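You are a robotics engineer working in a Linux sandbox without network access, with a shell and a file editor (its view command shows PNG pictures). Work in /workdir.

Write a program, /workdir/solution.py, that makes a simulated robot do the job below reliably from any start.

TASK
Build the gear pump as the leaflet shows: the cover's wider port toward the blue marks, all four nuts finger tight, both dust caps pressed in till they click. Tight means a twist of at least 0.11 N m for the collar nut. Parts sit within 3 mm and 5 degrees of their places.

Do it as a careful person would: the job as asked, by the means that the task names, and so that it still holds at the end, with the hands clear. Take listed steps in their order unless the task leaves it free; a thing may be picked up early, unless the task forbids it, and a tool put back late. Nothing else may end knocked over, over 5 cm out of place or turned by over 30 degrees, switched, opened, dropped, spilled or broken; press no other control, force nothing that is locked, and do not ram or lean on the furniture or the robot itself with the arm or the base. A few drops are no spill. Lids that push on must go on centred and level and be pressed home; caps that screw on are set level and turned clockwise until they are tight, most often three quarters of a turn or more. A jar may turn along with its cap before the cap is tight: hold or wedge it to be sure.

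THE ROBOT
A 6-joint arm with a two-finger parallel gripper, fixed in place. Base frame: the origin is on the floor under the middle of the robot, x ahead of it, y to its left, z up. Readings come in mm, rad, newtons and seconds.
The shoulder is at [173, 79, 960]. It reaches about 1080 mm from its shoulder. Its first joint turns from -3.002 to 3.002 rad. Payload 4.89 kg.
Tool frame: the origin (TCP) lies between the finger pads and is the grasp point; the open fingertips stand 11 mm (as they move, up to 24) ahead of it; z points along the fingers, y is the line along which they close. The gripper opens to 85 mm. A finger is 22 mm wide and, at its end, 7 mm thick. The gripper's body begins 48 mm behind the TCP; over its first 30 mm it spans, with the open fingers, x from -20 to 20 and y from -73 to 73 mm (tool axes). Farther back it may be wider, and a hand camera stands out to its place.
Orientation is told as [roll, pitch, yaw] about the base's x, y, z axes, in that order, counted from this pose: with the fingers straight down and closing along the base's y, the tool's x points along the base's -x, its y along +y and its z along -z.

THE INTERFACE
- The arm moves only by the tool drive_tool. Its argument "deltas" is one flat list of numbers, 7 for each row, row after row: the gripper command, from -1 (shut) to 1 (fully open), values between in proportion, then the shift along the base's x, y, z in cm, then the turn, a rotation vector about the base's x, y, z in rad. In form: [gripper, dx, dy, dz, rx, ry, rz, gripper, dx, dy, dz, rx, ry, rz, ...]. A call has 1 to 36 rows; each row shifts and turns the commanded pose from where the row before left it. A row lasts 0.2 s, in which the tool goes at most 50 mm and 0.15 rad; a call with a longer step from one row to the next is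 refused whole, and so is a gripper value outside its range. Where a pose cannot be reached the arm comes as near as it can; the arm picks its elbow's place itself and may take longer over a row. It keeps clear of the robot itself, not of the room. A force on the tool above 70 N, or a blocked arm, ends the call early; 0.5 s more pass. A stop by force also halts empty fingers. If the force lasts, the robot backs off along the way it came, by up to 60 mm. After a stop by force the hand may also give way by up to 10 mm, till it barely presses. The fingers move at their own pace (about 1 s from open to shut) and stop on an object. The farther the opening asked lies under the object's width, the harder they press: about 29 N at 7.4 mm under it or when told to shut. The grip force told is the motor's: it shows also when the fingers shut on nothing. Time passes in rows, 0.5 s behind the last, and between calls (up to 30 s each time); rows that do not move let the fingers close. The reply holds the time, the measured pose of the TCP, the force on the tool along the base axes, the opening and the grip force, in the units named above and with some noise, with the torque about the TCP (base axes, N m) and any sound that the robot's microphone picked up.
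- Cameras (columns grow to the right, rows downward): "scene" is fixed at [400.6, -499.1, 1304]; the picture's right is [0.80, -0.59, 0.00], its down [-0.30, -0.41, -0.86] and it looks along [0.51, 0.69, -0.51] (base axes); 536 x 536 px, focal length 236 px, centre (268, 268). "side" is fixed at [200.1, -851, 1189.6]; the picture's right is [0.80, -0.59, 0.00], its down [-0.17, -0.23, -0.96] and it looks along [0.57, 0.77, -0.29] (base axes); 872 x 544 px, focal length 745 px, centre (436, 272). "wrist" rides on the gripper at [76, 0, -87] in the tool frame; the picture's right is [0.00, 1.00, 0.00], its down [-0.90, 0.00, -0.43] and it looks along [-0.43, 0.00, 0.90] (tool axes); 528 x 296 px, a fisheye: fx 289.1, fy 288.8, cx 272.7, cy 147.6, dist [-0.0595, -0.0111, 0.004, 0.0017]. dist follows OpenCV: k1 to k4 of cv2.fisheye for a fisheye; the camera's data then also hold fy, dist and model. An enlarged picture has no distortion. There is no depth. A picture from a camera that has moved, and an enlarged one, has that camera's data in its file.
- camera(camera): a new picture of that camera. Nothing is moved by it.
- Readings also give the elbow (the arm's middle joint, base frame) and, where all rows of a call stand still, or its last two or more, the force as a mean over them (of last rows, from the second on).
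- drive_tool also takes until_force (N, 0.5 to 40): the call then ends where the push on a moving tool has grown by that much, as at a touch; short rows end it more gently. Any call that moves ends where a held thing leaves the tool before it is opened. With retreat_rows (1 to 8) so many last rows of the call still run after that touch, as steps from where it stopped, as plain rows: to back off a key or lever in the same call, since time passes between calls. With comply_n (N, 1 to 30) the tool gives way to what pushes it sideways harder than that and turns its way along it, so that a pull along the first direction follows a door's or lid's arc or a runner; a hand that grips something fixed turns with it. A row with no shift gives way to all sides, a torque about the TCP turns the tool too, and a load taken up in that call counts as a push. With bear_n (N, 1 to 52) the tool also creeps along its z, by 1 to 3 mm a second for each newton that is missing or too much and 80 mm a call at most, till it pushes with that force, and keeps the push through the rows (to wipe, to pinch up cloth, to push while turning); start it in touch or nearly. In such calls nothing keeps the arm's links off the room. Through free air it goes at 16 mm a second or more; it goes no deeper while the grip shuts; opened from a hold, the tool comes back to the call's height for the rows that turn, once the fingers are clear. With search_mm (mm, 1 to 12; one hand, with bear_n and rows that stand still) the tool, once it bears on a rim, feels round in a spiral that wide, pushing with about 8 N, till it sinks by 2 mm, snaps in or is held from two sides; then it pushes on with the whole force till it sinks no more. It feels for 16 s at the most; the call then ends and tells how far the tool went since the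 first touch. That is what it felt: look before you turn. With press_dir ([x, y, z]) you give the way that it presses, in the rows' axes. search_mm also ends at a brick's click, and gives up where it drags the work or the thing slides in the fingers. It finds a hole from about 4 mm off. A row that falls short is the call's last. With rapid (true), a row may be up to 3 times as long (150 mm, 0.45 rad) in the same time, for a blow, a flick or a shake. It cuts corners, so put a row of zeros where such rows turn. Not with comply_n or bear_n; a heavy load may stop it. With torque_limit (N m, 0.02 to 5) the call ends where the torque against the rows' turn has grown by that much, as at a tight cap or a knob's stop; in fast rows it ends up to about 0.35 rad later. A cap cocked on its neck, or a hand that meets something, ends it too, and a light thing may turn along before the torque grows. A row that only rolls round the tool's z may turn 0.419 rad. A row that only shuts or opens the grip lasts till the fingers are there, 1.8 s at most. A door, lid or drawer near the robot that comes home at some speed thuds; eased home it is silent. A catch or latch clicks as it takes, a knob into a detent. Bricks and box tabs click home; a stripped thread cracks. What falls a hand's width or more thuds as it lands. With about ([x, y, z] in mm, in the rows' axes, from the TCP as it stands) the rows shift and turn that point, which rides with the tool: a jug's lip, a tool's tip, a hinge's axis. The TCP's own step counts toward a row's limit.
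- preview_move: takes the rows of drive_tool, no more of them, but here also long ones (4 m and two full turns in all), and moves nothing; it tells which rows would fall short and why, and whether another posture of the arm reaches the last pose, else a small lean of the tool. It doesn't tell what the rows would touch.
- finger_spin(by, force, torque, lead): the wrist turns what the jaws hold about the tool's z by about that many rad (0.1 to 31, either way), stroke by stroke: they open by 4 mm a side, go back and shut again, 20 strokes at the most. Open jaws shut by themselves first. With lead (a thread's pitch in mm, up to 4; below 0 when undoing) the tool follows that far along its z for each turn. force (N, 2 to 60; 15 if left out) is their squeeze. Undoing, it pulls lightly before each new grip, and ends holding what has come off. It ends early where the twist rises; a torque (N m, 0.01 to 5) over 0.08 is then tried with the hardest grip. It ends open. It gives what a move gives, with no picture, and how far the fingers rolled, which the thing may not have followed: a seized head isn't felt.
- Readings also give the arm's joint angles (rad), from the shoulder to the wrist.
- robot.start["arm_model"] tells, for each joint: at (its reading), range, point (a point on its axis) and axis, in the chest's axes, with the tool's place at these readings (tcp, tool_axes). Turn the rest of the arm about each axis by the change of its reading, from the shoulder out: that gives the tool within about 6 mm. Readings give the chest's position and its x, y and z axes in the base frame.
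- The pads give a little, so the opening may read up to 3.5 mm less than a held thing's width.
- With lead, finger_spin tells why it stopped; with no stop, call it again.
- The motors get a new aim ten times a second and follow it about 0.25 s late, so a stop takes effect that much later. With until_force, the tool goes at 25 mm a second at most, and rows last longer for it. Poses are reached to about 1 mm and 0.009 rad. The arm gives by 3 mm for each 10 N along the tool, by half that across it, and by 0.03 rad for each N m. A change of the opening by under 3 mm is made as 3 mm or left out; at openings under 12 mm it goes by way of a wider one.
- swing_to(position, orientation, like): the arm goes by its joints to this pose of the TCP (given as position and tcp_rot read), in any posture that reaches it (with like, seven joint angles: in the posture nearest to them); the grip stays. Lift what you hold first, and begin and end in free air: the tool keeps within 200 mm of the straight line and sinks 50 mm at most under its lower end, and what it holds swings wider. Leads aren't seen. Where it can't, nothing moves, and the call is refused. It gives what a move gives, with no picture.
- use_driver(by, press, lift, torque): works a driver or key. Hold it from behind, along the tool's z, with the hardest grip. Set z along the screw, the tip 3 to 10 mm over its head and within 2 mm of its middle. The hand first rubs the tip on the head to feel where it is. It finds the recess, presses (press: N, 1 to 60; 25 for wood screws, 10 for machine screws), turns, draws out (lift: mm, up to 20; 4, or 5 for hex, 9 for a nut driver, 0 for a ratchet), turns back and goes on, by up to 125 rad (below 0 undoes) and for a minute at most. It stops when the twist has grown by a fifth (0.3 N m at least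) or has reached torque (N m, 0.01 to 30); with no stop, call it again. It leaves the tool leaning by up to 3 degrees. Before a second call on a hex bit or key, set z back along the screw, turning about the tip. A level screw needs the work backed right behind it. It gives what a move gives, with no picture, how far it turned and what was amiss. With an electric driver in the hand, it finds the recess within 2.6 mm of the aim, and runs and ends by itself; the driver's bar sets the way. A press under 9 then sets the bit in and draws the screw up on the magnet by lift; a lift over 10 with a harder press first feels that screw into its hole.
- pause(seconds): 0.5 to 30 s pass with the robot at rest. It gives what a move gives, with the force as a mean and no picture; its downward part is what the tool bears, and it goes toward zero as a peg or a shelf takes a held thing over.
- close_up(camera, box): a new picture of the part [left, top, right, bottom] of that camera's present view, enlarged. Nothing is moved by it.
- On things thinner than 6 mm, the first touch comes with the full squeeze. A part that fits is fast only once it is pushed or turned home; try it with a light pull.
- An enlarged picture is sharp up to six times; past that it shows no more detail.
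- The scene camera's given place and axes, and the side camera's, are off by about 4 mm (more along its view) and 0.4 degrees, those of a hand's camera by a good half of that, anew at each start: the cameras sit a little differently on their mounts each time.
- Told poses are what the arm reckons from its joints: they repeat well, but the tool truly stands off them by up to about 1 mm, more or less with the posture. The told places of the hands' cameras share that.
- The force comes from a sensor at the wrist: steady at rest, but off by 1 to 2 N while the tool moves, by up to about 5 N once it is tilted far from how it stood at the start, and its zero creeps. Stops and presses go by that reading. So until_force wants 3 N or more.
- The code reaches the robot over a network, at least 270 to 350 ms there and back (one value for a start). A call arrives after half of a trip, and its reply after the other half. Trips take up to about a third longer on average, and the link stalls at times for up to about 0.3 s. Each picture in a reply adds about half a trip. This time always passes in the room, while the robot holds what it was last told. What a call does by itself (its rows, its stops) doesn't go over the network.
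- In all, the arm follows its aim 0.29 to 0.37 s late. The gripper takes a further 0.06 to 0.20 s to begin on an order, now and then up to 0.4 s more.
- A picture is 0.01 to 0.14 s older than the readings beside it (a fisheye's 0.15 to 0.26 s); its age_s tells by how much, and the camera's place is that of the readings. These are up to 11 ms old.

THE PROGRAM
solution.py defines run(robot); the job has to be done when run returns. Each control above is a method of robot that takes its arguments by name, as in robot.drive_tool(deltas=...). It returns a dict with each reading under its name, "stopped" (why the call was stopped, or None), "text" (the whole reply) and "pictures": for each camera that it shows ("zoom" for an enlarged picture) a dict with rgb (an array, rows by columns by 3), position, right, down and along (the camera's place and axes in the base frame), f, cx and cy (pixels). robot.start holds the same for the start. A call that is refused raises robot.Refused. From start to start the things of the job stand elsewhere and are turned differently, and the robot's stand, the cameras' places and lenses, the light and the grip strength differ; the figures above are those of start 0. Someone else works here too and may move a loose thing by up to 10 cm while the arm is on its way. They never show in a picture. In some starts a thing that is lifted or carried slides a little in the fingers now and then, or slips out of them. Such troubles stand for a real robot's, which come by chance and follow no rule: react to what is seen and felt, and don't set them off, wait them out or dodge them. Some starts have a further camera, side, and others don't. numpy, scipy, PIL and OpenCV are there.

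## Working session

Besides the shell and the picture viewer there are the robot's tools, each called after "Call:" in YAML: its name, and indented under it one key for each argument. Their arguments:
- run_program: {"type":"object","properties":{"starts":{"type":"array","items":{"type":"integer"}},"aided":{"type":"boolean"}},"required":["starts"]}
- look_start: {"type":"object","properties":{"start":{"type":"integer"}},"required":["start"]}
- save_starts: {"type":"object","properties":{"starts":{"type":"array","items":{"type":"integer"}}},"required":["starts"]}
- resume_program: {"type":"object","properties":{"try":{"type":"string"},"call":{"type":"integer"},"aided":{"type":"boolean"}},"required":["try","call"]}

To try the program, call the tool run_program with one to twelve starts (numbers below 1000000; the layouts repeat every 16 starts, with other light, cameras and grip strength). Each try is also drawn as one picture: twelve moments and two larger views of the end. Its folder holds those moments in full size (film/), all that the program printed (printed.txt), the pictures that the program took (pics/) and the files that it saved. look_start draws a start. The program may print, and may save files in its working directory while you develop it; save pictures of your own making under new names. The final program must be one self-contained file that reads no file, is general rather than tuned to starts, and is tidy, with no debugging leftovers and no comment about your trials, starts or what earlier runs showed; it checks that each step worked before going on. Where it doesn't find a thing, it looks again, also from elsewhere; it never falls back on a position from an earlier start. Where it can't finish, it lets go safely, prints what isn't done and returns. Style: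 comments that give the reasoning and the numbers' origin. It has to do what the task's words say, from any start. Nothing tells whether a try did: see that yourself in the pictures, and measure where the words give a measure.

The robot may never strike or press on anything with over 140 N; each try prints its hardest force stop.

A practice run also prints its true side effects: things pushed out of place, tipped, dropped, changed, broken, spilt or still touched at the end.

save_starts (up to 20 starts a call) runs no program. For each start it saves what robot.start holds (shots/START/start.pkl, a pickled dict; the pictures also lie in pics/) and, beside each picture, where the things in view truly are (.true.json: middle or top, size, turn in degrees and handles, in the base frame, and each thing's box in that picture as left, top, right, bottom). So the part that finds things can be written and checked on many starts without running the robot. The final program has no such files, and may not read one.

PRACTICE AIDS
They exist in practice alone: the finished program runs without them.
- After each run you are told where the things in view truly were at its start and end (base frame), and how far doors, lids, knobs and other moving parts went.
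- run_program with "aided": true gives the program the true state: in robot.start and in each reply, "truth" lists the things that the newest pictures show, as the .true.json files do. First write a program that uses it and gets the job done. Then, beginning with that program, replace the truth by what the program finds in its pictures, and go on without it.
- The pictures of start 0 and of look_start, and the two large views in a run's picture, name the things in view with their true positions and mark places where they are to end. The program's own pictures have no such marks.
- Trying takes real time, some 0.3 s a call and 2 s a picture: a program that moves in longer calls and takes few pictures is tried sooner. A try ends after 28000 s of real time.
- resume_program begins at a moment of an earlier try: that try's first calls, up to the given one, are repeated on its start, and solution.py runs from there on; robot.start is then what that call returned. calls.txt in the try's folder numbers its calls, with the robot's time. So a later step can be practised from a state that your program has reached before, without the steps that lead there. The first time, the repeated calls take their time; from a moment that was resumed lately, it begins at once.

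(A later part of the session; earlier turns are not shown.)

```bash
cd /workdir && cat src/e_scene.py
```

```text
# ------------------------------------------------------------------------------------ the bench

class Grid:
    """Square cells over the part of the bench that the arm can reach."""
    CELL = 2.0

    def __init__(self, low, high):
        self.low, self.size = np.array(low[:2]), tuple(((high - low)[:2] / self.CELL).astype(int))

    def blank(self, kind=np.uint8):
        return np.zeros(self.size[::-1], kind)

    def cells(self, points):
        cells = np.round((points[..., :2] - self.low) / self.CELL).astype(int)
        return np.clip(cells, 0, np.array(self.size) - 1)

    def read(self, image, point):
        return image[tuple(self.cells(point)[::-1])]

    def point(self, cell, z=BENCH):
        return np.r_[self.low + self.CELL * np.array(cell), z]

    def spread(self, view, image, z):
        """What a picture without distortion shows of each cell, were the bench at height z."""
        lens = np.array([[view.focal[0], 0, view.centre[0]], [0, view.focal[1], view.centre[1]], [0, 0, 1]])
        plane = np.c_[self.CELL * X, self.CELL * Y, self.point((0, 0), z) - view.eye]
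        return cv2.warpPerspective(image, lens @ view.frame[:3, :3].T @ plane, self.size,
                                   flags=cv2.INTER_NEAREST | cv2.WARP_INVERSE_MAP)


def resting(kind, rest, point, yaw):
    return pose((point[0], point[1], BENCH), turn(Z * yaw)) @ kind.rests[rest]


def yaws(kind, rest, step):
    """The turns on the bench that give different looks, so spaced that no edge moves over `step` mm."""
    period = kind.period if rest in UPRIGHT else np.pi if kind.reversible else 2 * np.pi
    reach = length(kind.shape.half) if rest in UPRIGHT else kind.shape.radius
    return np.linspace(0, period, max(1, int(np.ceil(period * reach / step))), endpoint=False)


def slack(kind, rest, shift, yaw):
    """The spread of a fit for a thing that keeps its height and tilt."""
    return [shift, shift, 0.3, 0, 0, yaw if kind.period or rest not in UPRIGHT else 0]


def best_views(thing, views, solids, count=3, apart=False):
    """The nearest pictures that show most of the thing; with `apart`, from well different sides."""
    rays = np.array([view.eye - thing.middle for view in views])
    worth = np.array([view.shows(thing.points(60), solids) ** 3 for view in views]) / length(rays)
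    chosen = []
    while len(chosen) < count and worth.max() > 0:
        k = worth.argmax()
        chosen.append(views[k])
        worth *= [np.clip(angle_between(ray, rays[k]) / 0.6, 0.1, 1) if apart else 1 for ray in rays]
        worth[k] = 0
    return chosen


def likeness(thing, views, solids):
    """How well a thing's silhouette fills a patch of its own colour with green all round it."""
    inner, outer = np.zeros(6), np.zeros(6)
    for view in views:
        scale = view.scale(thing.middle)
        near = [other for other in solids if length(other.middle - thing.middle) < 200]
        unknown = ~view.silhouette([block for other in near for block in other.blocks], 2 + scale)
        ring = view.silhouette(thing.blocks, 3 + 4 * scale) & ~view.silhouette(thing.blocks, 2 + scale)
        inner += np.bincount(view.colours[view.silhouette(thing.blocks, 0) & unknown], minlength=6)
        outer += np.bincount(view.colours[ring & unknown], minlength=6)
    if inner[GREEN:].sum() < 30:  # it stands in or before a known thing, where only its edges can tell
        return 0.8
    inner, outer = inner / inner[GREEN:].sum(), outer / max(outer[GREEN:].sum(), 1)
    # Steel walls mirror the bench, and a hull takes in the gaps of teeth: up to 40 % of it may be green.
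    filled = min(1, (1 - inner[GREEN]) / (0.6 if thing.kind.colour == GREY else 0.95))
    return max(0, filled - outer[GREY:].sum()) * min(1, inner[thing.kind.colour] / 0.35)


class Survey:
    """Tells from a set of pictures what lies where on the bench, the large things first."""

    def __init__(self, views, grid, known=(), bench=0):
        self.views, self.grid, self.things = views, grid, []
        self.colours = [view.colours.copy() for view in views]
        self.shares = {}
        green = cv2.erode((self.share(0)[GREEN] > 0.5).astype(np.uint8), disc(8))
        self.top = grid.blank()
        if green.any():
            cv2.fillConvexPoly(self.top, cv2.convexHull(cv2.findNonZero(green)), 1)
        # No part is 130 mm wide: where so much is not green, there is the leaflet or the floor.
        self.elsewhere = cv2.morphologyEx((self.share(0)[GREEN] < 0.3).astype(np.uint8), cv2.MORPH_OPEN, disc(32))
        for _ in range(2):  # back into the corners that the opening has rounded
            self.elsewhere = cv2.dilate(self.elsewhere, disc(7)) & (self.share(0)[GREEN] < 0.3)
        # A part that has rolled against the leaflet merges with it, but lies on what was `bench` before.
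        self.bench = self.top & (1 - cv2.dilate(self.elsewhere, disc(1))) | bench
        for thing in known:
            self.accept(thing)

    def share(self, height):
        """For each colour and cell, the share of the pictures that show it there at that height."""
        if height not in self.shares:
            votes = np.zeros((6, *self.grid.size[::-1]), np.uint8)
            for view, colours in zip(self.views, self.colours):
                votes += self.grid.spread(view, colours, BENCH + height) == np.arange(6)[:, None, None]
            self.shares[height] = votes / np.maximum(votes[GREEN:].sum(axis=0), 1).astype(np.float32)
        return self.shares[height]

    def accept(self, thing):
        """From now on the thing's pixels are explained and speak for nothing else."""
        self.things.append(thing)
        self.shares = {}
        for view, colours in zip(self.views, self.colours):
            colours[view.silhouette(thing.blocks, 2)] = UNSEEN

    def hints(self, kind, rest, count):
        """Places and turns where a patch of the kind's size and colour stands out from the green."""
        body = carry(kind.rests[rest], kind.shape.filling)
        # Steel walls mirror the bench, so the patch is sought at the top of the highest wide section.
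        layers = np.arange(0, body[:, 2].max(), 5) + 5
        sections = [body[(body[:, 2] < z) & (body[:, 2] > z - 7)] for z in layers]
        sizes = np.array([len(np.unique(np.round(section[:, :2] / 3), axis=0)) for section in sections])
        k = np.flatnonzero(sizes >= 0.7 * sizes.max())[-1]
        body, share = sections[k], self.share(min(layers[k], np.round(body[:, 2].max() / 5) * 5))
        own = 0 if kind is FIXTURE else 0.75  # the fixture is of several colours
        patches = ((1 - own) * share[GREY:].sum(axis=0) + own * share[kind.colour]) * self.bench
        coarse = max(1, int(kind.shape.half.min() / 11))  # cells to one: large things need less detail
        patches, cell = cv2.blur(patches, (coarse, coarse))[::coarse, ::coarse], coarse * Grid.CELL
        half = int(length(body[:, :2]).max() / cell) + 6
        best, best_yaw = np.zeros_like(patches), np.zeros_like(patches)
        for yaw in yaws(kind, rest, 9):
            inner = np.zeros((2 * half + 1,) * 2, np.float32)
            cells = np.round(body @ turn(Z * yaw).T / cell).astype(int) + half
            inner[cells[:, 1], cells[:, 0]] = 1
            inner = cv2.morphologyEx(inner, cv2.MORPH_CLOSE, disc(1))
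            ring = cv2.dilate(inner, disc(5)) - cv2.dilate(inner, disc(2))
            score = cv2.filter2D(patches, -1, inner / inner.sum() - ring / ring.sum())
            best_yaw[score > best] = yaw
            best = np.maximum(best, score)
        for _ in range(count):
            _, score, _, at = cv2.minMaxLoc(best)
            if score < 0.27:
                return
            cv2.circle(best, at, int(length(body[:, :2]).max() / cell * 0.7) + 3, 0, -1)
            yield resting(kind, rest, self.grid.point(coarse * np.array(at)), best_yaw[at[::-1]])

    def examine(self, kind, rest, frame, count, reach):
        """The thing that best fits the best `count` pictures within `reach` of a pose."""
        views = best_views(Thing(kind, frame), self.views, self.things, count)
        return recognise(kind, rest, frame, views, reach, self.things) if views else Thing(kind, frame, rest)

    def find(self, wanted, rests=("standing",), count=3, spare=3):
        """Accept the best fitting things, up to the wanted number of each kind, from `spare` hints more."""
        found = [self.examine(kind, rest, frame, count, 5 + kind.shape.radius / 4)
                 for kind, number in wanted.items() if number
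                 for rest in rests if rest in kind.rests for frame in self.hints(kind, rest, number + spare)]
        for thing in sorted(found, key=lambda thing: -thing.support):
            if thing.support > 0.45 and wanted[thing.kind] and self.grid.read(self.bench, thing.middle):
                if not any(overlap(thing, other) for other in self.things):
                    wanted = {**wanted, thing.kind: wanted[thing.kind] - 1}
                    self.accept(thing)

    def racked(self, rack):
        """The things that stand in the rack.  They tell which way round it is, as its outline does not."""
        ways = []
        for _ in range(2):
            rack.frame = rack.frame @ HALF_TURN
            ways.append((rack.frame, [self.examine(kind, "standing", rack.frame @ pose((x, 0, foot)), 4, 2)
                                      for kind, x, foot in RACK_HOLES]))
        rack.frame, things = max(ways, key=lambda way: sum(thing.edges for thing in way[1]))
        return [thing for thing in things if thing.edges > 0.28]  # against wood, colours tell nothing

    def clutter(self, foot):
        """Corners of blocks that enclose what is no known thing, such as the leaflet and the tin."""
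        def patches(mask):
            for edge in cv2.findContours(mask, cv2.RETR_EXTERNAL, cv2.CHAIN_APPROX_SIMPLE)[0]:
                corners = np.array([self.grid.point(c) for c in cv2.boxPoints(cv2.minAreaRect(edge))])
                yield corners, *sorted(np.diff(corners[:3], axis=0), key=length)

        taken = (self.share(4)[GREY:].sum(axis=0) > 0.7) * cv2.erode(self.top, disc(3))
        taken = cv2.morphologyEx(taken, cv2.MORPH_OPEN, disc(2))
        # Few things stand taller than they are wide.
        blocks = [corners + Z * (length(short) + 8) for corners, short, _ in patches(taken * (1 - self.elsewhere))]
        for corners, short, long in patches(cv2.morphologyEx(taken * self.elsewhere, cv2.MORPH_OPEN, disc(10))):
            if length(long) < 280:
                blocks.append(corners + Z * 140)
                continue
            # Only the leaflet is this long.  It leans away from the arm and rises 1.3 mm to the mm.
            back = short / length(short) * np.sign(short @ (corners[0] - foot))
            front = corners[np.argsort(corners @ back)[:2]]
            blocks += [np.vstack([front + back * (depth - 3), front + back * (depth + 10)])
                       + Z * (15 + 1.4 * (depth + 10)) for depth in range(0, 170, 10)]
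        return blocks


def overlap(thing, other):
    points = carry(inverse(other.frame) @ thing.frame, thing.shape.filling)
    same = other.kind is not FIXTURE and length(thing.middle - other.middle) < 8
    return same or other.shape.contains(points).mean() > 0.15


def recognise(kind, rest, frame, views, reach, solids):
    """Search the first picture within `reach` of a pose, then fit the best finds to all pictures."""
    turns = yaws(kind, rest, 2.5)
    if kind.period >= np.pi or rest in SIDEWAYS:  # a long thing's direction is known, but not which end is which
        turns = turns[np.abs(wrap(turns, np.pi)) < 0.25]
    middle = carry(frame, kind.shape.middle)
    frames = [nudged(frame, np.r_[0, 0, 0, Z * yaw], middle) for yaw in turns]
    found = [Thing(kind, frame, rest)]
    frames = [frame for _, frame in views[0].search(kind.shape, frames, reach, solids)]
    if kind.shape in TELLTALES and rest == "standing":
        frames += [frame @ HALF_TURN for frame in frames]
    for frame in frames:
        frame, support = fit(kind.shape, frame, views, slack(kind, rest, 3, 0.08), solids)
        found.append(Thing(kind, frame, rest, support))
    best = max(found, key=lambda thing: thing.support)
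    if len(views) > 1:  # far pictures disagree by up to 1 mm, so each judges the pose that suits it best
        best.support = np.mean([fit(kind.shape, best.frame, [view], slack(kind, rest, 0.7, 0), solids,
                                    reaches=(1.2, 0.7))[1] for view in views])
    best.edges, best.support = best.support, np.sqrt(best.support * likeness(best, views, solids))
    return best


class Hunt:
    """Finds a part, however it lies, by what has changed between pictures from the same places."""
    CELL = 2.5

    def __init__(self, kind, solids):
        self.kind, self.solids, self.views, self.evidence = kind, solids, [], []
        self.body = kind.shape.filling[RANDOM.choice(len(kind.shape.filling), 70)] - kind.shape.middle
        points = np.vstack([carry(thing.frame, thing.shape.filling) for thing in solids])
        self.low = points.min(axis=0) - 2 * self.CELL
        cells = ((points - self.low) / self.CELL).astype(int)
        self.taken = np.zeros(cells.max(axis=0) + 2, bool)
        self.taken[tuple(cells.T)] = True

    def compare(self, view, old, then):
        """Weigh how each pixel speaks for the part.  `then` lists the things known in the old picture."""
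        def cover(things, border=2.0):
            return view.silhouette([block for thing in things for block in thing.blocks], border)

        gone, come = [t for t in then if not t.among(self.solids)], [t for t in self.solids if not t.among(then)]
        known = cover(self.solids)
        fresh = np.maximum(view.changes(old), cover(gone) & ~known)
        fresh *= np.select([view.colours == self.kind.colour, view.colours == GREEN], [1.0, 0.15], 0.6)
        # A known thing also changes with the shadows and mirror images of what has come or gone,
        # but the rack's wood never turns grey, red or blue by them.
        known &= ~(cover(t for t in self.solids if t.kind is RACK) & np.isin(view.colours, (GREY, RED, BLUE)))
        fresh[known & (cover(gone, 30) | cover(come, 30) & (view.colours == GREY))] *= 0.35
        fresh[cover(come) | (view.colours == UNSEEN)] = 0
        # Less its surroundings, so that a patch counts only if it is of the part's size.
        wide = 1.5 * self.kind.shape.half.min() * view.scale(view.onto(view.centre, BENCH + DECK))
        fresh = fresh.astype(np.float32)
        self.evidence.append(cv2.GaussianBlur(fresh, (0, 0), 1.5) - cv2.blur(fresh, (int(4 * wide),) * 2))
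        self.views.append(view)

    def within(self, points):
        """Which of the points lie in a known thing."""
        cells = np.clip(((points - self.low) / self.CELL).astype(int), 0, np.array(self.taken.shape) - 1)
        return self.taken[tuple(cells.T)].T

    def worth(self, points):
        """For each row of points, the mean evidence in the pictures that show it.  None may be in a thing."""
        total, count = 0, 0.7
        for view, evidence in zip(self.views, self.evidence):
            pixels = view.project(points)
            total, count = total + view.sample(evidence, pixels), count + view.inside(pixels)
        return total / count - (self.within(points) | (points[..., 2] < BENCH))

    def fills(self, middles, axes):
        """How well the part explains the evidence in each pose.  The lower ones are the likelier."""
        return self.worth(self.body @ axes.transpose(0, 2, 1) + middles[:, None]).mean(axis=1) \
            - 0.001 * (middles[:, 2] - BENCH)

    def guesses(self, places):
        """Poses, the best first: random ones at the likeliest places climb, while the worst drop out."""
        shape = self.kind.shape
        middles = places.reshape(-1, 3)[RANDOM.choice(np.argsort(self.worth(places), axis=None)[-1000:], 2000)]
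        axes = Rotation.from_quat(RANDOM.normal(size=(2000, 4))).as_matrix()
        for size in np.geomspace(0.5, 0.015, 36):
            tries = max(5, 1500 // len(axes))
            steps = RANDOM.normal(0, size, (tries, len(axes), 6)) * (np.arange(tries) > 0)[:, None, None]
            middles = (middles + steps[..., :3] * shape.radius / 2).reshape(-1, 3)
            axes = (turn(steps[..., 3:].reshape(-1, 3)).reshape(tries, -1, 3, 3) @ axes).reshape(-1, 3, 3)
            scores = self.fills(middles, axes).reshape(tries, -1)
            keep = np.argsort(-scores.max(axis=0))[:max(int(0.8 * scores.shape[1]), 24)]
            keep += scores.argmax(axis=0)[keep] * scores.shape[1]
            middles, axes = middles[keep], axes[keep]
        return [pose(middle - turned @ shape.middle, turned) for middle, turned in zip(middles, axes)]

    def judged(self, thing):
        fill = self.fills(thing.middle[None], thing.frame[None, :3, :3])[0]
        thing.support = np.sqrt(max(fill, 0) * thing.edges)
        return thing

    def find(self, places):
        """The part as it best fits both the evidence and the pictures' edges."""
        kind, shape, frames = self.kind, self.kind.shape, self.guesses(places)
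        views = best_views(Thing(kind, frames[0]), self.views, self.solids, 4, apart=True)
        if not views:
            return Thing(kind, frames[0])

        def fitted(frame, state):
            frame = nudged(frame, state, carry(frame, shape.middle), frame[:3, :3])
            frame, edges = fit(shape, frame, views, [3, 3, 3, 0.2, 0.2, 0.2], self.solids,
                               reaches=np.geomspace(1 + shape.radius / 10, 0.8, 6))
            return self.judged(Thing(kind, frame, "askew", edges))

        # A silhouette hardly tells one end from the other, nor a gear's teeth from its gaps.
        flips = [np.r_[0, 0, 0, v] for v in (0 * X, np.pi * X, Z * min(kind.period / 2, np.pi), np.pi * Y)]
        found = [fitted(frame, flips[k % 4]) for k, frame in enumerate(frames)]
        for count in (3, 2):
            found = sorted(found, key=lambda thing: -thing.support)[:count]
            found += [fitted(thing.frame, flip + RANDOM.normal(0, 1, 6) * np.repeat([1, 1.5 / shape.radius], 3))
                      for thing in found for flip in flips + flips[:1] * 2]
        best = max(found, key=lambda thing: thing.support)
        rested = [recognise(kind, rest, resting(kind, rest, best.middle, yaw), views, 10, self.solids)
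                  for rest in kind.rests for yaw in np.arange(0, 3, 0.45 if rest == "lying" or kind in PLATES else 3)]
        rested = max(map(self.judged, rested), key=lambda thing: thing.support)
        # A plain rest has less freedom to fit; with nothing near to lean on, it is all but certain.
        leans = self.within(best.points(100)[:, None] + lattice((-4, -4, -4), (4, 4, 0), 4)).any()
        floats = not leans and best.bottom > BENCH + 6
        return best if best.support > rested.support * (1.1 if leans else 1.5) and not floats else rested


def room(clouds, blocks, cell, enough, radius=0.0):
    """For each cloud of points or balls, the mm it keeps from the blocks (at most `enough`); -1 if it touches.

    A block counts from the bench up to its highest corner, so the way straight up is as clear.
    """
    result = np.full(len(clouds), -1.0)
    low = clouds[..., :2].min(axis=(0, 1)) - enough - radius
    size = ((clouds[..., :2].max(axis=(0, 1)) + enough + radius - low) / cell).astype(int) + 2
    heights = np.zeros(size[::-1], np.float32)
    for block in sorted(blocks, key=lambda block: block[:, 2].max()):
        corners = cv2.convexHull(np.round((block[:, :2] - low) / cell * 8).astype(np.int32))
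        cv2.fillConvexPoly(heights, corners, float(block[:, 2].max()), shift=3)
    if radius:
        ticks = np.arange(-(radius // cell), radius // cell + 1) * cell
        rise = radius ** 2 - ticks ** 2 - ticks[:, None] ** 2
        heights = grey_dilation(heights, footprint=rise >= 0, structure=np.sqrt(np.abs(rise)))
    column, row = np.round((clouds[..., :2] - low) / cell).astype(int).transpose(2, 0, 1)
    free = clouds[..., 2].min(axis=1) > BENCH
    for step in range(int(enough / cell) + 1):
        free &= (clouds[..., 2] > heights[row, column] + 0.3 * step * cell).all(axis=1)
        result[free] = step * cell
        heights = cv2.dilate(heights, np.ones((3, 3), np.uint8) if step % 2 else disc(1))
    return result
```

```bash
cd /workdir && cat src/f_cell.py src/g_grips.py
```

```text
# ------------------------------------------------------------------- knowing the bench, moving

CEILING = BENCH + 420  # for the TCP: well over the leaflet, and any higher the arm loses much of its reach


class Trouble(Exception):
    """A step did not go as planned.  The text says what was seen or felt; `thing` is now in doubt."""

    def __init__(self, text, thing=None):
        super().__init__(text)
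        self.thing = thing


class Missing(Trouble):
    """A part is nowhere to be seen."""


class Cell:
    """The arm, and what it knows of the bench."""

    def __init__(self, robot):
        self.robot, self.arm = robot, Arm(robot)
        self.grid = Grid(self.arm.foot - (150, 1150, 0), self.arm.foot + 1200)
        self.fixture, self.rack, self.bench = None, None, self.grid.blank()
        self.loose, self.built, self.clutter = [], [], []
        self.held = None  # a thing with its pose in the tool frame
        self.memory = []  # pictures, each with the things that were known to be there
        self.surveys = 0

    def solids(self, *without):
        return [t for t in (self.fixture, self.rack, *self.built, *self.loose) if t and t not in without]

    def bulk(self, tools, opening):
        """Points on the hand and on the held part at each pose."""
        points = [lattice(low, high, 4 if high[2] > -20 else 7) for low, high in hand_boxes(opening)]
        points = np.vstack(points + ([self.held.points(400)] if self.held else []))
        return points @ tools[:, :3, :3].transpose(0, 2, 1) + tools[:, None, :3, 3]

    def room(self, tools, opening, without=(), cell=1.0, enough=8):
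        """The room that the arm and its load keep at each pose; -1 if they touch, -2 if out of reach."""
        tools, result = np.asarray(tools), np.full(len(tools), -2.0)
        spines, reached = self.arm.kinematics.spines(tools) if len(tools) else (None, result > 0)
        if reached.any():
            blocks = self.clutter + [block for thing in self.solids(*without) for block in thing.blocks]
            result[reached] = np.minimum(room(self.bulk(tools[reached], opening), blocks, cell, enough),
                                         room(spines[reached], blocks, 6, enough + 5, LINK_RADIUS))
        return result

    def outward(self, frame):
        return heading(frame[:3, 3] - self.arm.foot)

    def distance(self, thing):
        """From the arm's foot.  Straight down the fingers reach 920 mm, and leaning 1080 mm."""
        return length((thing.middle - self.arm.foot)[:2])

    def arc(self, start, end):
        """Poses between two, round the arm's foot, so that the wrist never passes its end stop."""
        def polar(tool):
            joints = self.arm.kinematics.solve([tool])[0][0]
            wound = joints[0] - joints[6]  # about the hand's yaw, but it also tells which way round
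            yaw = wound + wrap(heading(tool[:3, 1]) - np.pi / 2 - wound)
            return np.r_[self.outward(tool), length((tool[:3, 3] - self.arm.foot)[:2]), tool[2, 3], yaw,
                         turn_vector(hand_axes(yaw).T @ tool[:3, :3])]
        a, b = polar(start), polar(end)
        count = int(np.ceil(max(length(end[:3, 3] - start[:3, 3]) / 36, length((b - a)[3:]) / 0.11, 1)))
        return [pose(self.arm.foot + level(p[0]) * p[1] + Z * (p[2] - BENCH), hand_axes(p[3]) @ turn(p[4:]))
                for p in np.linspace(a, b, count + 1)]

    def within_reach(self, tools):
        """The poses, each drawn toward the arm as far as it takes to reach it."""
        tools = np.array(tools)
        for _ in range(25):
            short = ~self.arm.kinematics.solve(tools)[1]
            if not short.any():
                break
            tools[short, :3, 3] -= [8 * level(self.outward(tool)) for tool in tools[short]]
        return tools

    def travel(self, goal, opening=None):
        """Up, across at a height that clears everything by 16 mm, and down to the goal."""
        arm = self.arm
        width = arm.opening if opening is None else max(opening, arm.opening)
        ends = np.array([arm.aim, goal])
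        way = self.arc(arm.aim, shifted(goal, Z * (arm.aim[2, 3] - goal[2, 3])))

        def across(heights):
            return self.within_reach([shifted(tool, Z * (z - tool[2, 3])) for tool, z in zip(way, heights)])

        # Any loose thing may have been moved into the way, so the tallest one sets the least height.
        tallest = max([25] + [thing.top - BENCH for thing in self.loose if thing.on_bench])
        hang = (ends[:, 2, 3] - self.bulk(ends, width)[..., 2].min(axis=1)).max()
        heights = np.full(len(way), BENCH + tallest + 12 + hang)
        heights[[0, -1]] = np.maximum(heights[0], ends[:, 2, 3])
        for lift in (15, 15, 15, 20, 20, 25, 30, 40, 50, 0):
            # A part is carried low and at half speed, so that it does not fly far should it slip.
            path = across(maximum_filter1d(np.minimum(heights, CEILING), 3 if self.held else 2 * len(way) + 1))
            blocked = self.room(path, width, cell=4, enough=16) < 16
            if not blocked.any():
                break
            heights[blocked] = path[blocked, 2, 3] + lift
        # The arm follows late and cuts corners, so it gets a row's rest at each.
        self.move(path[0], *path, path[-1], goal, opening=opening, stride=22 if self.held else 40, rest=1)
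        arm.trim_aim()

    def move(self, *goals, **options):
        if not self.arm.go(*goals, **options):
            raise Trouble(f"a move ended early: {self.arm.reply['stopped'] or 'the arm did not get there'}")

    def vantage(self, point, distance, swivel, slant, tilt=0.0):
        """The pose that shows a point from `distance`, `slant` off the vertical."""
        yaw = heading(point - self.arm.foot) + swivel
        axes = hand_axes(yaw, tilt)
        eye = point + distance * (Z * np.cos(slant) - level(yaw) * np.sin(slant))
        return pose(eye - axes @ self.arm.mount[:3, 3], axes)

    def overview(self):
        """Pictures of all the bench in reach, from three rings of places 480 mm over it."""
        arm, scene = self.arm, self.robot.start["pictures"]["scene"]
        scene = View(scene, arm.told(scene))

        def on_bench(point):
            pixels = scene.project(point + lattice((-120, -120, 0), (120, 120, 0), 20))
            pixels = pixels[scene.inside(pixels)].astype(int)
            return (scene.colours[pixels[:, 1], pixels[:, 0]] == GREEN).sum() > 40

        views = []
        for radius, step, tilt in ((350, 0.6, 0.0), (550, 0.45, 0.0), (730, 0.37, 0.1)):
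            # Each new survey stands between the places of the last, to see what those had hidden.
            bearings = [a for a in (np.arange(-6, 7) + 0.5 * (self.surveys % 2)) * step
                        if abs(a) < 2.3 and on_bench(arm.foot + level(a) * (radius + 150))]
            if bearings and self.outward(arm.aim) > np.mean(bearings):
                bearings.reverse()
            for bearing in bearings:
                axes = hand_axes(bearing, tilt)
                eye = arm.foot + level(bearing) * radius + Z * 480
                self.travel(pose(eye - axes @ arm.mount[:3, 3], axes), opening=0)
                # Two halves, short of the corners where the fisheye shows little detail.
                views += [arm.zoom(np.array(box) * np.tile(arm.lens["rgb"].shape[1::-1], 2))
                          for box in ((0.18, 0.02, 0.55, 0.68), (0.48, 0.02, 0.85, 0.68))]
        self.surveys += 1
        return views

    def calibrate(self, guess):
        """Measure the fixture and how the camera truly sits on the hand.  Returns the pictures."""
        arm, shape, middle = self.arm, FIXTURE.shape, guess[:3, 3]
        tools = [self.vantage(middle, 270, *way) for way in (
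            (-1.3, 0.3), (-0.7, 0.05, -0.3), (-0.7, 0.75, 0.4), (0, 0.3),
            (0.7, 0.75, 0.4), (0.7, 0.05, -0.3), (1.3, 0.3))]
        found, views, matches = {}, [], []
        for tool in itertools.compress(tools, self.room(tools, 0, cell=4, enough=24) >= 24):
            self.travel(tool)
            view = arm.picture(middle - Z * 10, 110)
            found[view] = view.search(shape, [guess], 10, best=1)[0][1]
        # From afar the blue marks may have been hidden.
        way = HALF_TURN if sum(view.belies(shape, found[view], ()) for view in found) > 1 else np.eye(4)
        for view in found:
            frame, support = fit(shape, found[view] @ way, [view], [3, 3, 3, 0.01, 0.01, 0.02])
            if support > 0.45:
                views.append(view)
                matches.append(view.match(shape, frame, 0.8))
        if len(views) < 3:
            raise Missing("the fixture is not plain to see from close by")

        def misses(state):
            for view in views:
                view.frame = view.tool @ arm.mount @ pose(state[6:9], turn(state[9:]))
            placed = nudged(guess @ way, state, middle)
            return np.concatenate([view.misses(placed, found) for view, found in zip(views, matches)])

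        state, spread = np.zeros(12), np.array([5, 5, 0.3, 0, 0, 0.03, 2, 2, 2, 0.006, 0.006, 0.006])
        for tolerance in (10, 3, 1, 0.6):
            state = settle(misses, np.concatenate([m[3] for m in matches]), state, spread, tolerance)
        arm.mount = arm.mount @ pose(state[6:9], turn(state[9:]))
        self.fixture = Thing(FIXTURE, nudged(guess @ way, state, middle))
        return views

    def add_parts(self, survey, wanted):
        """Add to the loose parts what the survey shows of the missing ones."""
        def missing(kind):
            return wanted[kind] - sum(thing.kind is kind and thing not in self.built for thing in survey.things)

        for thing in survey.racked(self.rack) if self.rack else ():
            if missing(thing.kind):
                survey.accept(thing)
        for group, usual in ((PLATES, ("standing",)), (SHAFTS, ("standing", "lying")),
                             ((NARROW, NUT, *CAPS), ("standing", "lying")), ((PIN,), ("lying",))):
            unusual = [rest for rest in ("inverted", *SIDEWAYS) if rest not in usual]
            for rests, spare in ((usual, 3), (usual, 12), (unusual, 6)):
                survey.find({kind: missing(kind) for kind in group}, rests, spare=spare)
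        self.loose = [thing for thing in survey.things if thing.kind.width and thing not in self.built]

    def survey(self, wanted):
        """Find the loose parts anew: `wanted` tells how many there are of each kind."""
        views, near = self.overview(), []
        if not self.fixture:
            first = Survey(views, self.grid)
            first.find({FIXTURE: 1}, count=1)
            if not first.things:
                raise Missing("the fixture is not to be seen")
            self.clutter = first.clutter(self.arm.foot) + first.things[0].blocks
            near = self.calibrate(first.things[0].frame)
            for view in views + near:
                view.frame = view.tool @ self.arm.mount
        survey = Survey(views, self.grid, [self.fixture, *self.built], self.bench)
        survey.find({RACK: 1})
        self.rack = next((thing for thing in survey.things if thing.kind is RACK), None)
        self.add_parts(survey, wanted)
        self.bench = survey.bench
        self.clutter = survey.clutter(self.arm.foot) + [carry(self.fixture.frame, bolt) for bolt in BOLTS]
        self.memory = self.memory or [(view, self.solids()) for view in views + near]

    def remember_pump(self):
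        """Keep and return pictures of the pump as it now stands, to tell later what has fallen onto it."""
        top = self.fixture.frame[:3, 3] + Z * 45
        self.memory = [(view, things) for view, things in self.memory if not set(things) & set(self.built)]
        tools = [self.vantage(top, 240, *way) for way in ((-1.1, 0.4), (0, 0.3), (1.1, 0.4))]
        for tool in self.within_reach(tools):
            self.travel(tool, opening=0)
            self.memory.append((self.arm.picture(top, 80), self.solids()))
        return [view for view, _ in self.memory[-len(tools):]]

    def seek(self, kind, place, reach):
        """Add the part to the loose ones if it is found within `reach` of a place."""
        place, span, hunt = np.r_[place[:2], BENCH], np.array([reach, reach, 0]), Hunt(kind, self.solids())
        for old, things in self.memory:
            if old.inside(old.project(place + lattice(-span / 2, span / 2, 40))).sum() > 3:
                if length(self.arm.aim[:3, 3] - old.tool[:3, 3]) > 2:
                    self.travel(old.tool, opening=0)
                hunt.compare(self.arm.zoom(old.picture["box"]), old, things)
        if not hunt.views:
            return False
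        # It may lie as high as the studs' tips, but is likelier to lie low.
        places = place + span * RANDOM.uniform(-1, 1, (400, 1000, 3))
        places[..., 2] += (DECK + STUD_TOP + 15) * RANDOM.random((400, 1000)) ** 2
        thing = hunt.find(places)
        # Pictures in which nothing has changed give under 0.15.  What rests plainly gets a close look yet.
        if thing.support > (0.25 if thing.rest == "askew" else 0.18) and self.grid.read(self.bench, thing.middle):
            self.loose.append(thing)
            # A survey that missed it has taken it for clutter.
            self.clutter = [block for block in self.clutter
                            if length((block.mean(axis=0) - thing.middle)[:2]) > 6 + thing.shape.radius / 3]
        return thing in self.loose


# ---------------------------------------------------------------------------------------- grips

PAD = 11.0  # half the width of a finger's pad


class Grip:
    """The tool's pose in a part's frame.  `cost` tells how much less it is liked, in mm of room."""

    def __init__(self, tip, axes, width, cost):
        self.frame, self.width, self.cost = pose(tip - fingertip(width) * axes[:, 2], axes), width, cost


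def likes(kind, frame, rest="standing"):
    """The poses in which a part looks and fits the same as in this one."""
    if rest in SIDEWAYS:
        return [frame] + [nudged(frame, np.r_[0, 0, 0, np.pi * Z], carry(frame, kind.shape.middle))] * kind.reversible
    return [frame @ pose(axes=turn(Z * yaw)) for yaw in np.arange(0, 6.28, kind.period or np.pi / 12)]


def upright_grips(kind):
    """The grips from above with which a standing part can be built in.

    A slight tilt or shift gets round neighbours and adds reach, 2.5 mm for each 0.01 rad.  A nut is
    turned about the tool's axis, so it allows little.  A shaft can be taken at any turn to its teeth.
    """
    tilts = np.array([0, 1, -1, 2, -2]) * (0.02 if kind is NUT else 0.06)
    shifts = (0, 3.5, -3.5) if kind in (NARROW, *CAPS) else (0,)
    turns = np.arange(6) * TOOTH / 6 if kind in SHAFTS else (0, np.pi) if kind is COVER else (0,)
    return [Grip(Z * (kind.tips + PAD * abs(np.sin(tilt))) + level(yaw) * shift, hand_axes(yaw, tilt), kind.width,
                 (150 if kind is NUT else 15) * abs(tilt) + 0.15 * abs(shift))
            for tilt in tilts for shift in shifts for yaw in turns]


def grips_in(kind, axes, frames, more=0):
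    """Grips in these axes: on each section the one with most of it under the pads, and `more` at random.

    The pads reach 1.5 mm past where they touch, better 3.5 mm, and stay 0.8 mm off any wider section.
    With the part at any of the frames, they stay 1.3 mm over the bench.
    """
    walls = [wall @ axes for wall in kind.shape.walls]
    whole, cell = np.vstack(walls), 0.5
    xs, zs = (np.arange(whole[:, k].min() - 12, whole[:, k].max() + 12, cell) for k in (0, 2))
    x, z = np.meshgrid(xs[:-1] + cell / 2, zs[1:])  # places for the middle of the pad's tip

    def covered(points, margin):
        marks = np.histogram2d(points[:, 2] - margin, points[:, 0], (zs, xs))[0] > 0
        return cv2.boxFilter(marks.cumsum(axis=0).astype(np.float32), -1, (int(2 * (PAD + margin) / cell) | 1, 1),
                             normalize=False, borderType=cv2.BORDER_CONSTANT)

    for section in walls + [whole] * (len(walls) > 1):
        low, high = section[:, 1].min(), section[:, 1].max()
        sides = [section[np.abs(section[:, 1] - y) < 0.1] for y in (low, high)]
        share = np.minimum(*(covered(side, -1.5) for side in sides))
        share *= covered(whole[(whole[:, 1] < low - 0.3) | (whole[:, 1] > high + 0.3)], 0.8) == 0
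        share *= z < zs[0] + 72  # the palm is that far behind the tips, less the 12 mm of this map's border
        for frame, dx, y in itertools.product(frames, (PAD, -PAD), (low - 12, high + 12)):
            share *= carry(frame, np.dstack([x + dx, 0 * x + y, z]) @ axes.T)[..., 2] > BENCH + 1.3
        if not share.any() or high - low > FULL_OPENING - 10:
            continue
        deep = np.mean([covered(sides[0], -depth) > 0 for depth in (2, 2.5, 3, 3.5)], axis=0)
        fullest = np.argmax((share > 0) * (2 + share / share.max() + deep - 0.02 * np.abs(x - sides[0][:, 0].mean())))
        for k in (fullest, *RANDOM.choice(np.flatnonzero(share), more)):
            tip = np.array([x.flat[k], (low + high) / 2, z.flat[k]])
            touch = sides[0][(np.abs(sides[0][:, 0] - tip[0]) < PAD) & (sides[0][:, 2] < tip[2])]
            # A contact under 12 mm long lets the part pivot, the more so the farther from its middle.
            span = length(np.ptp(touch, axis=0))
            lever = length((touch.mean(axis=0) - kind.shape.middle @ axes)[::2])
            yield Grip(axes @ tip, axes, high - low, 0.4 * max(12 - span, 0) + 0.05 * lever + 2 - 2 * deep.flat[k])


@functools.cache
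def shifting_grips(kind, rest, new_rest):
    """The grips, tilted by up to 55 degrees, that take a part from one rest on the bench to another."""
    grips, frames = [], [resting(kind, r, (0, 0), 0) for r in (rest, new_rest)]
    for yaw in np.arange(4) * np.pi / 2:
        for tilt in (0, 0.3, -0.3, 0.6, -0.6, 0.78, -0.78, 0.96, -0.96):
            axes = np.round(frames[0][:3, :3]).T @ hand_axes(yaw, tilt)
            lean = max(angle_between(frame[:3, :3] @ axes[:, 2], -Z) for frame in frames)
            grip = min(grips_in(kind, axes, frames), key=lambda grip: grip.cost, default=None) if lean < 1 else None
            if grip:
                grip.cost += 2 * lean + (kind is NUT and 14 < grip.width < 16)  # on its corners a nut may roll
                grips.append(grip)
    return grips


def any_grips(thing):
    """Grips for a part however it lies: by its ends or across it, the hand leaning by under 55 degrees."""
    kind, up = thing.kind, thing.frame[2, :3]
    first = np.pi / 2 + (0 if kind.period else heading(up))
    for across in [Z] + [level(first + a) for a in np.arange(0, 3.14, kind.period or np.pi / 8)]:
        down = (up @ across) * across - up
        for tilt, y in itertools.product((0, 0.3, -0.3, 0.6, -0.6, 0.9, -0.9), (across, -across)):
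            z = turn(across * tilt) @ down / max(length(down), 1e-9)
            if z @ up < -0.57:
                for grip in grips_in(kind, np.c_[np.cross(y, z), y, z], [thing.frame], 12):
                    grip.cost += 2 * angle_between(z, -up) + 4 * abs(up @ across)
                    yield grip


def way_out(tool):
    """The way, per mm of height, in which open fingers leave a part: upward, but along their pads."""
    way = Z - tool[2, 1] * tool[:3, 1]
    return way / way[2]
```

```bash
cd /workdir && cat src/h_handle.py
```

```text
# --------------------------------------------------------------------------- taking and setting

LIFT = 45.0  # takes a part out of the rack's deepest hole, of 34 mm, and open fingers off any part


class Plan:
    """Take the thing, seen as standing at `source`, with `gap` mm beside each pad, and set it at `target`."""

    def __init__(self, thing, grip, source, gap, target):
        self.thing, self.grip, self.source, self.gap, self.target = thing, grip, source, gap, target


class Handler(Cell):
    """Looks closely at parts, picks them up and sets them down."""

    def __init__(self, robot):
        super().__init__(robot)
        self.setbacks, self.tried = 0, []  # in the present step: how many, and the things that the hand went for

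    def whim(self):
        """In mm of room.  Some chance keeps a plan that has failed from being made over and over."""
        return RANDOM.normal(0, 0.3 * min(self.setbacks, 4))

    def sticks(self, thing):
        """Whether to stay with the simplest means, as it does unless the thing is still there after two tries."""
        return sum(length(other.middle - thing.middle) < 15 for other in self.tried) < 2 or RANDOM.random() < 0.5

    def view_of(self, thing, other_than=None):
        """A close picture of the thing from where least of it is hidden, and well aside from another."""
        points, others = thing.points(40), self.solids(thing)
        ways = [(thing.shape.radius + distance, swivel, 0.35 + tilt, tilt) for distance in (170, 250)
                for swivel in (0, 0.8, -0.8, 1.6, -1.6, 2.4, -2.4) for tilt in (0, 0.25, 0.5)]
        tools = [self.vantage(thing.middle, *way) for way in ways]
        worth = self.room(tools, self.arm.opening, cell=4, enough=16) / 4
        if worth.max() < 0:
            raise Trouble(f"the camera does not get near the {thing.kind.name}", thing)
        worth[worth < 0] = -np.inf
        for k, (distance, swivel, _, tilt) in enumerate(ways):
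            eye = carry(tools[k], self.arm.mount[:3, 3])
            hidden = np.any([other.hides(points, eye) for other in others], axis=0).mean()
            worth[k] -= 2 * hidden + distance / 300 + 0.1 * abs(swivel) + 0.3 * tilt
            if other_than:
                worth[k] += 2 * min(angle_between(eye - thing.middle, other_than.eye - thing.middle), 0.6)
        self.travel(tools[np.argmax(worth)])
        return self.arm.picture(thing.middle, thing.shape.radius + 20)

    def look(self, thing):
        """Tell from close by what the thing is and just how it lies."""
        if thing.rest == "askew":  # one picture cannot better the many that it was found in
            return thing
        view, others = self.view_of(thing), self.solids(thing)
        guesses = [(thing.kind, thing.rest, thing.frame)]
        if thing.on_bench and thing.rest in UPRIGHT:
            guesses = [(kind, rest, resting(kind, rest, thing.middle, heading(thing.frame[:3, 0])))
                       for kind in alike(thing.kind) for rest in UPRIGHT if rest in kind.rests]
        # The wrong way up, a part fits worse by 0.06 at least; the usual way up gets the benefit of half that.
        best = max((recognise(*guess, [view], 10, others) for guess in guesses),
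                   key=lambda found: found.support + 0.03 * (found.rest == "standing"))
        # Colours bear it out only against the bench, and even there not a pin, which mirrors the paint.
        if (best.support if thing.on_bench and thing.kind is not PIN else best.edges) < 0.5:
            raise Trouble(f"the {thing.kind.name} is not where it was", thing)
        self.loose[self.loose.index(thing)] = best
        return best

    def awkward(self, tool):
        """In mm of room.  Fingers that point back at the arm bring the hand near its forearm."""
        return 0.4 * abs(self.arm.kinematics.swivel(tool)) + 3 * max(0, -tool[:3, 2] @ level(self.outward(tool)))

    def ease(self, frames, grip, gap, thing, rise):
        """How easily the hand comes straight down, from `rise` mm, to grip a thing at each of these poses."""
        tools = np.array([frame @ grip.frame for frame in frames])
        spare = self.room(tools, grip.width + 2 * gap, [thing], enough=5)
        reached = self.arm.kinematics.solve([shifted(tool, Z * rise) for tool in tools])[1]
        return np.where(reached & (spare >= 1), spare - [self.awkward(tool) + self.whim() for tool in tools], -np.inf)

    def plan(self, thing, grips, targets, rise=LIFT):
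        """The way to bring the thing to one of the targets that leaves the hand most room, or None."""
        sources, best, best_worth = likes(thing.kind, thing.frame, thing.rest), None, -np.inf
        for grip in sorted(grips, key=lambda grip: grip.cost):
            if best_worth > 8.5 - grip.cost:  # of 10 at the most
                break
            taking = np.array([self.ease(sources, grip, gap, thing, LIFT) - cost for gap, cost in ((5, 0), (2.5, 2))])
            if taking.max() + 5 - grip.cost > best_worth:
                setting = self.ease(targets, grip, 3, thing, rise)
                if taking.max() + setting.max() - grip.cost > best_worth:
                    best_worth = taking.max() + setting.max() - grip.cost
                    narrow, k = np.unravel_index(taking.argmax(), taking.shape)
                    best = Plan(thing, grip, sources[k], (5, 2.5)[narrow], targets[setting.argmax()])
        return best

    def plan_any(self, thing):
        """A way to take the thing however it lies, with no thought of how it is then set down, or None."""
        plans = []
        for width, grips in itertools.groupby(sorted(any_grips(thing), key=lambda grip: grip.width),
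                                              key=lambda grip: round(grip.width)):
            grips = list(grips)
            tools = np.array([thing.frame @ grip.frame for grip in grips])
            for gap, cost in ((4, 0), (2, 1.5)):
                spare, fits = np.full(len(tools), 4.0), np.arange(len(tools))
                for rise in (0, 8, 16, 30, 60):
                    poses = [shifted(tool, way_out(tool) * rise) for tool in tools[fits]]
                    spare[fits] = np.minimum(spare[fits], self.room(poses, width + 2 * gap, [thing], enough=4))
                    fits = fits[spare[fits] >= 1]
                plans += [(spare[k] - grips[k].cost - cost - self.awkward(tools[k]) + self.whim(),
                           Plan(thing, grips[k], thing.frame, gap, None)) for k in fits]
        return max(plans, key=lambda item: item[0], default=(0, None))[1]

    def aimed(self, body, point):
        """The aim that brings a body on the tool to a point.  The hand's turn is left as it has landed."""
        return pose(point - self.arm.tool[:3, :3] @ body[:3, 3], self.arm.aim[:3, :3])

    def rise(self, way, force):
        """Move up, at the end of the arm's reach as nearly as it can.  False if the hand was held back."""
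        self.arm.go(shifted(self.arm.aim, way), stride=6, until_force=force)
        return not self.arm.reply["stopped"]

    def reach_round(self, thing, source, grip, gap):
        """Bring the open fingers round a thing.  Returns the tool's pose for the grip as last seen."""
        arm, tips, tool = self.arm, pose(Z * fingertip(grip.width)), source @ grip.frame
        way, rise = way_out(tool), thing.top + 25 - (tool @ tips)[2, 3]
        self.travel(shifted(tool, way * rise), opening=grip.width + 2 * gap)
        # A last look, since the thing may have been moved while the arm was on its way.
        view, others = arm.picture(thing.middle, thing.shape.radius + 8), self.solids(thing)
        if view.shows(thing.points(60), others) > 0.3:
            source, support = fit(thing.shape, source, [view], slack(thing.kind, thing.rest, 1.5, 0.05), others)
            if support < min(0.35, 0.55 * thing.edges):
                raise Trouble(f"the {thing.kind.name} is not where it was", thing)
            tool = source @ grip.frame
        self.move(shifted(tool, way * (rise - 10)), rest=1)
        # A fallen part may lie a little lower than it looks, and a plain wall may as well be taken deeper.
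        deeper = way * 2 * (thing.rest == "askew" and len(thing.shape.prisms) == 1)
        if not arm.go(self.aimed(tips, (tool @ tips)[:3, 3] - deeper), stride=5, rest=1, until_force=4):
            # Within the last 3 mm it is only what the thing lies on.
            if length((arm.tool - tool)[:3] @ tips[:, 3]) > 3:
                raise Trouble(f"the fingers met something on the way to the {thing.kind.name}", thing)
            self.move(shifted(arm.aim, way), rest=1)
        return tool

    def take(self, plan):
        arm, thing, grip = self.arm, plan.thing, plan.grip
        self.tried.append(thing)
        off = inverse(self.reach_round(thing, plan.source, grip, plan.gap)) @ arm.tool
        # 8 mm under the width gives the full squeeze; the caps are soft and light, and need less.
        if not arm.go(arm.aim, opening=grip.width - (4 if thing.kind in CAPS else 8), rest=2):
            self.move(arm.aim, rest=2)  # a part that rolls between the pads levers the hand up a little
        if not (arm.holds and grip.width - 3.8 < arm.opening < grip.width + 2):
            trouble = Trouble(f"the fingers closed to {arm.opening} mm, not on the {thing.kind.name}", thing)
            self.move(arm.aim, opening=grip.width + 2 * plan.gap, rest=2)
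            raise trouble
        # The pads centre the part and turn it to face them; along them it stays as it was.
        off = pose(off[:3, 3] * (1, 0, 1), turn(turn_vector(off) * Y))
        self.loose.remove(thing)
        self.held = Thing(thing.kind, inverse(grip.frame @ off))
        among_studs = self.fixture.top - thing.bottom if thing.rest == "askew" else 0
        if not self.rise(Z * max(LIFT, among_studs), 15):
            raise Trouble(f"the {thing.kind.name} did not come up: {arm.reply['stopped']}")

    def check_held(self):
        """Measure how the part sits in the fingers.  If it slides, it does so downward."""
        arm, held = self.arm, self.held
        if not arm.holds:
            raise Trouble(f"the {held.kind.name} has left the fingers")
        frame = arm.tool @ held.frame
        view, axes = arm.picture(carry(frame, held.shape.middle), held.shape.radius + 10), arm.tool[:3, :3]
        best = 0
        for slide in (0, 3, 6, 9, 12):
            found, support = fit(held.shape, shifted(frame, -Z * slide), [view], [0.4, 0.3, 1.5, 0.004, 0.02, 0.01],
                                 self.solids(), axes)
            if support > best + 0.05:
                best, held.frame = support, inverse(arm.tool) @ found
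            if best > 0.8:
                break
        if best < 0.5:
            raise Trouble(f"the {held.kind.name} has shifted in the fingers")

    def bring(self, target, rise):
        """Carry the held part to `rise` mm over its target."""
        above = shifted(target, Z * rise)
        self.travel(above @ inverse(self.held.frame))
        self.check_held()
        self.move(above @ inverse(self.held.frame), rest=1)

    def lower(self, point, force):
        """Lower the held part's foot to a point, or until it pushes with that force."""
        self.arm.go(self.aimed(self.held.frame, point), stride=4, rest=1, until_force=force)
        if not self.arm.holds:
            raise Trouble(f"the {self.held.kind.name} has left the fingers")

    def let_go(self, height):
        arm = self.arm
        if arm.holds:
            self.move(arm.aim, opening=arm.opening + 7, rest=2)
        self.held = None
        if not self.rise(Z * height, 8):
            raise Trouble("the fingers caught on something as they rose")

    def spots(self, thing):
        """Free places on the bench, well within reach."""
        free = self.bench.copy()
        for block in self.clutter + [block for other in self.solids() for block in other.blocks]:
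            cv2.fillConvexPoly(free, cv2.convexHull(self.grid.cells(block).astype(np.int32)), 0)
        clear = cv2.distanceTransform(free, cv2.DIST_L2, 5) * Grid.CELL
        places = self.grid.low + Grid.CELL * np.dstack(np.meshgrid(*map(np.arange, self.grid.size)))
        out = length(places - self.arm.foot[:2])
        worth = np.minimum(clear, 90) - 0.04 * length(places - thing.middle[:2])
        worth[(clear < thing.shape.radius + 20) | (out < 500) | (out > 800)] = -np.inf
        spots = []
        while len(spots) < 3 and worth.max() > -np.inf:
            spots.append(places.reshape(-1, 2)[worth.argmax()])
            worth[length(places - spots[-1]) < 70] = -np.inf
        return spots

    def plan_shift(self, thing):
        """A plan that sets the thing on a free spot, upright or a step nearer to that, and its new rest."""
        spots = self.spots(thing)
        steps = {"standing": ["standing"], "lying": ["standing", "lying"], "inverted": ["lying"]}
        for rest in steps.get(thing.rest, ()) if spots else ():
            # Laid with its top end toward the arm, it is next taken with the fingers pointing outward.
            turns = (-0.5, 0, 0.5) if rest == "lying" else np.arange(12) * np.pi / 6
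            targets = [resting(thing.kind, rest, spot, heading(self.arm.foot[:2] - spot) + yaw)
                       for spot in spots for yaw in turns]
            plan = self.plan(thing, shifting_grips(thing.kind, thing.rest, rest), targets)
            if plan:
                return plan, rest
        return None, None

    def put_down(self):
        """Set the held part on a free spot just as it hangs.  Returns it as it was let go."""
        arm = self.arm
        thing = Thing(self.held.kind, arm.tool @ self.held.frame)
        lowest = self.bulk(arm.tool[None], arm.opening + 7)[..., 2].min()
        tools = [nudged(arm.tool, np.r_[spot - thing.middle[:2], BENCH + 12 - lowest,
                                        Z * (heading(spot - arm.foot[:2]) - self.outward(arm.tool))], thing.middle)
                 for spot in self.spots(thing)]
        if tools:
            self.travel(shifted(tools[np.argmax(self.room(tools, arm.opening + 7, cell=4, enough=24))], Z * 20))
            arm.go(shifted(arm.aim, -Z * 32), stride=3, rest=1, until_force=3)
        thing = Thing(self.held.kind, arm.tool @ self.held.frame)
        self.let_go(LIFT)
        return thing

    def plan_push(self, thing):
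        """Where the shut fingers start and end to push the thing toward the arm or into the open, or None.

        A flat thing that stands on edge is pushed at its top, so that it tips over onto its underside.
        """
        body, outward, tips = thing.points(400), self.outward(thing.frame), pose(Z * fingertip(0))
        blocks = self.clutter + [block for other in self.solids(thing) for block in other.blocks]
        out = self.distance(thing)
        hands = [turn(level(outward - np.pi / 2) * lean) @ hand_axes(outward + swivel)
                 for lean, count in ((0, 8), (0.3, 4), (0.55, 2), (0.75, 2))
                 for swivel in np.arange(count) * 2 * np.pi / count]
        pads = np.vstack([lattice(*box, 3) for box in hand_boxes(0) if box[1][2] > 0]) - tips[:3, 3]
        found = []
        for way in map(level, outward + np.arange(12) * np.pi / 6):
            side, away, end = np.cross(Z, way), way @ level(outward), thing.middle + way * (60 + thing.shape.radius)
            slides = np.linspace(20, max(60, thing.top - BENCH), 3)
            slid = room(np.array([body + way * s + Z * 3 for s in slides]), blocks, 2, 30)
            if slid.min() < 0 or not self.grid.read(self.bench, end) or out + 200 * away > 950:
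                continue
            back = (body @ way)[np.abs((body - thing.middle) @ side) < 12].min()
            heights = {thing.top - 9} if thing.on_edge else {thing.bottom + 2.5, max(thing.top - 9, thing.bottom + 2.5)}
            facing = -way @ thing.frame[:3, 2]
            tipping = thing.on_edge * max(facing, -facing * (1 if thing.kind.reversible else 0.4))
            for axes, z, aside in itertools.product(hands, heights, (0, 6, -6)):
                cloud = pads @ axes.T
                cloud[:, 2] += z - cloud[:, 2].min()
                front = (cloud @ way)[cloud[:, 2] < thing.top + 1].max()
                tip = thing.middle + way * (back - front - 6 - thing.middle @ way) + side * aside
                start = pose(np.r_[tip[:2], z - (pads @ axes[2]).min()], axes) @ inverse(tips)
                worth = 0.1 * slid[-1] - 6 * (out > 850) * away - 0.05 * (z - thing.bottom) - 0.2 * abs(aside)
                worth += 30 * tipping - 2 * angle_between(axes[:, 2], -Z) - self.awkward(start) + self.whim()
                found.append((worth, start, shifted(start, way * 60)))
        reached = self.arm.kinematics.solve([start for _, start, _ in found])[1] if found else ()
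        for _, start, end in sorted(itertools.compress(found, reached), key=lambda item: -item[0]):
            if self.room([start, shifted(start, Z * 40)], 0, enough=2).min() >= 1:
                if self.room(np.linspace(start, end, 6), 0, [thing], enough=2).min() >= 1:
                    return start, end
        return None

    def push(self, thing):
        """Push the thing 6 cm along the bench.  Returns where it was, or None if there is no way to."""
        arm, (start, end) = self.arm, self.plan_push(thing) or (None, None)
        if start is None:
            return None
        self.tried.append(thing)
        self.travel(shifted(start, Z * 40), opening=0)
        if arm.go(start, stride=4, rest=1, until_force=4):
            arm.go(end, stride=5, until_force=25)
        arm.go(shifted(arm.tool, (start - end)[:3, 3] / 10), stride=6)
        self.rise(Z * LIFT, 25)
        self.loose.remove(thing)
        return thing

    def lift_out(self, thing):
        """Take the thing however it lies and put it down.  Returns it as let go, or None if there is no way to."""
        plan = self.plan_any(thing)
        if not plan:
            return None
        self.take(plan)
        return self.put_down()

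    def shift(self, thing):
        """Bring the thing a step nearer to standing free; if nothing gets at it, one of its neighbours."""
        for other in sorted(self.loose, key=lambda other: length(other.middle - thing.middle)):
            if length(other.middle - thing.middle) > thing.shape.radius + 70:
                break
            plan, rest = self.plan_shift(other)
            if plan and self.sticks(other):
                self.take(plan)
                self.bring(plan.target, 25)
                self.lower(plan.target[:3, 3] - Z * 1.0, 3)
                self.let_go(LIFT)
                self.loose.append(Thing(other.kind, plan.target, rest))
                return
            # What lies plainly on the bench is pushed rather than gripped badly, if the fingers get behind it.
            if (other.rest == "askew" and not other.on_edge or self.distance(other) > 980) == self.sticks(other):
                left = self.lift_out(other) or self.push(other)
            else:
                left = self.push(other) or self.lift_out(other)
            if left and not self.seek(left.kind, left.middle, 170):
                raise Trouble(f"the {left.kind.name} is not to be seen where it was left", left)
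            if left:
                return
        raise Trouble(f"the hand finds no way to take the {thing.kind.name}", thing)

    def get_clear(self):
        """Rise and empty the fingers.  Returns the part that they held, as it was last known."""
        arm, held = self.arm, self.held
        lost, arm.aim = held and Thing(held.kind, arm.tool @ held.frame), arm.tool
        if held and arm.holds and self.rise(Z * 80, 20):
            return self.put_down()
        if arm.holds:  # the part is stuck, or was not yet lifted
            arm.go(arm.aim, opening=arm.opening + 7, rest=2)
        self.held = None
        self.rise(way_out(arm.tool) * 30, 20)
        return lost
```

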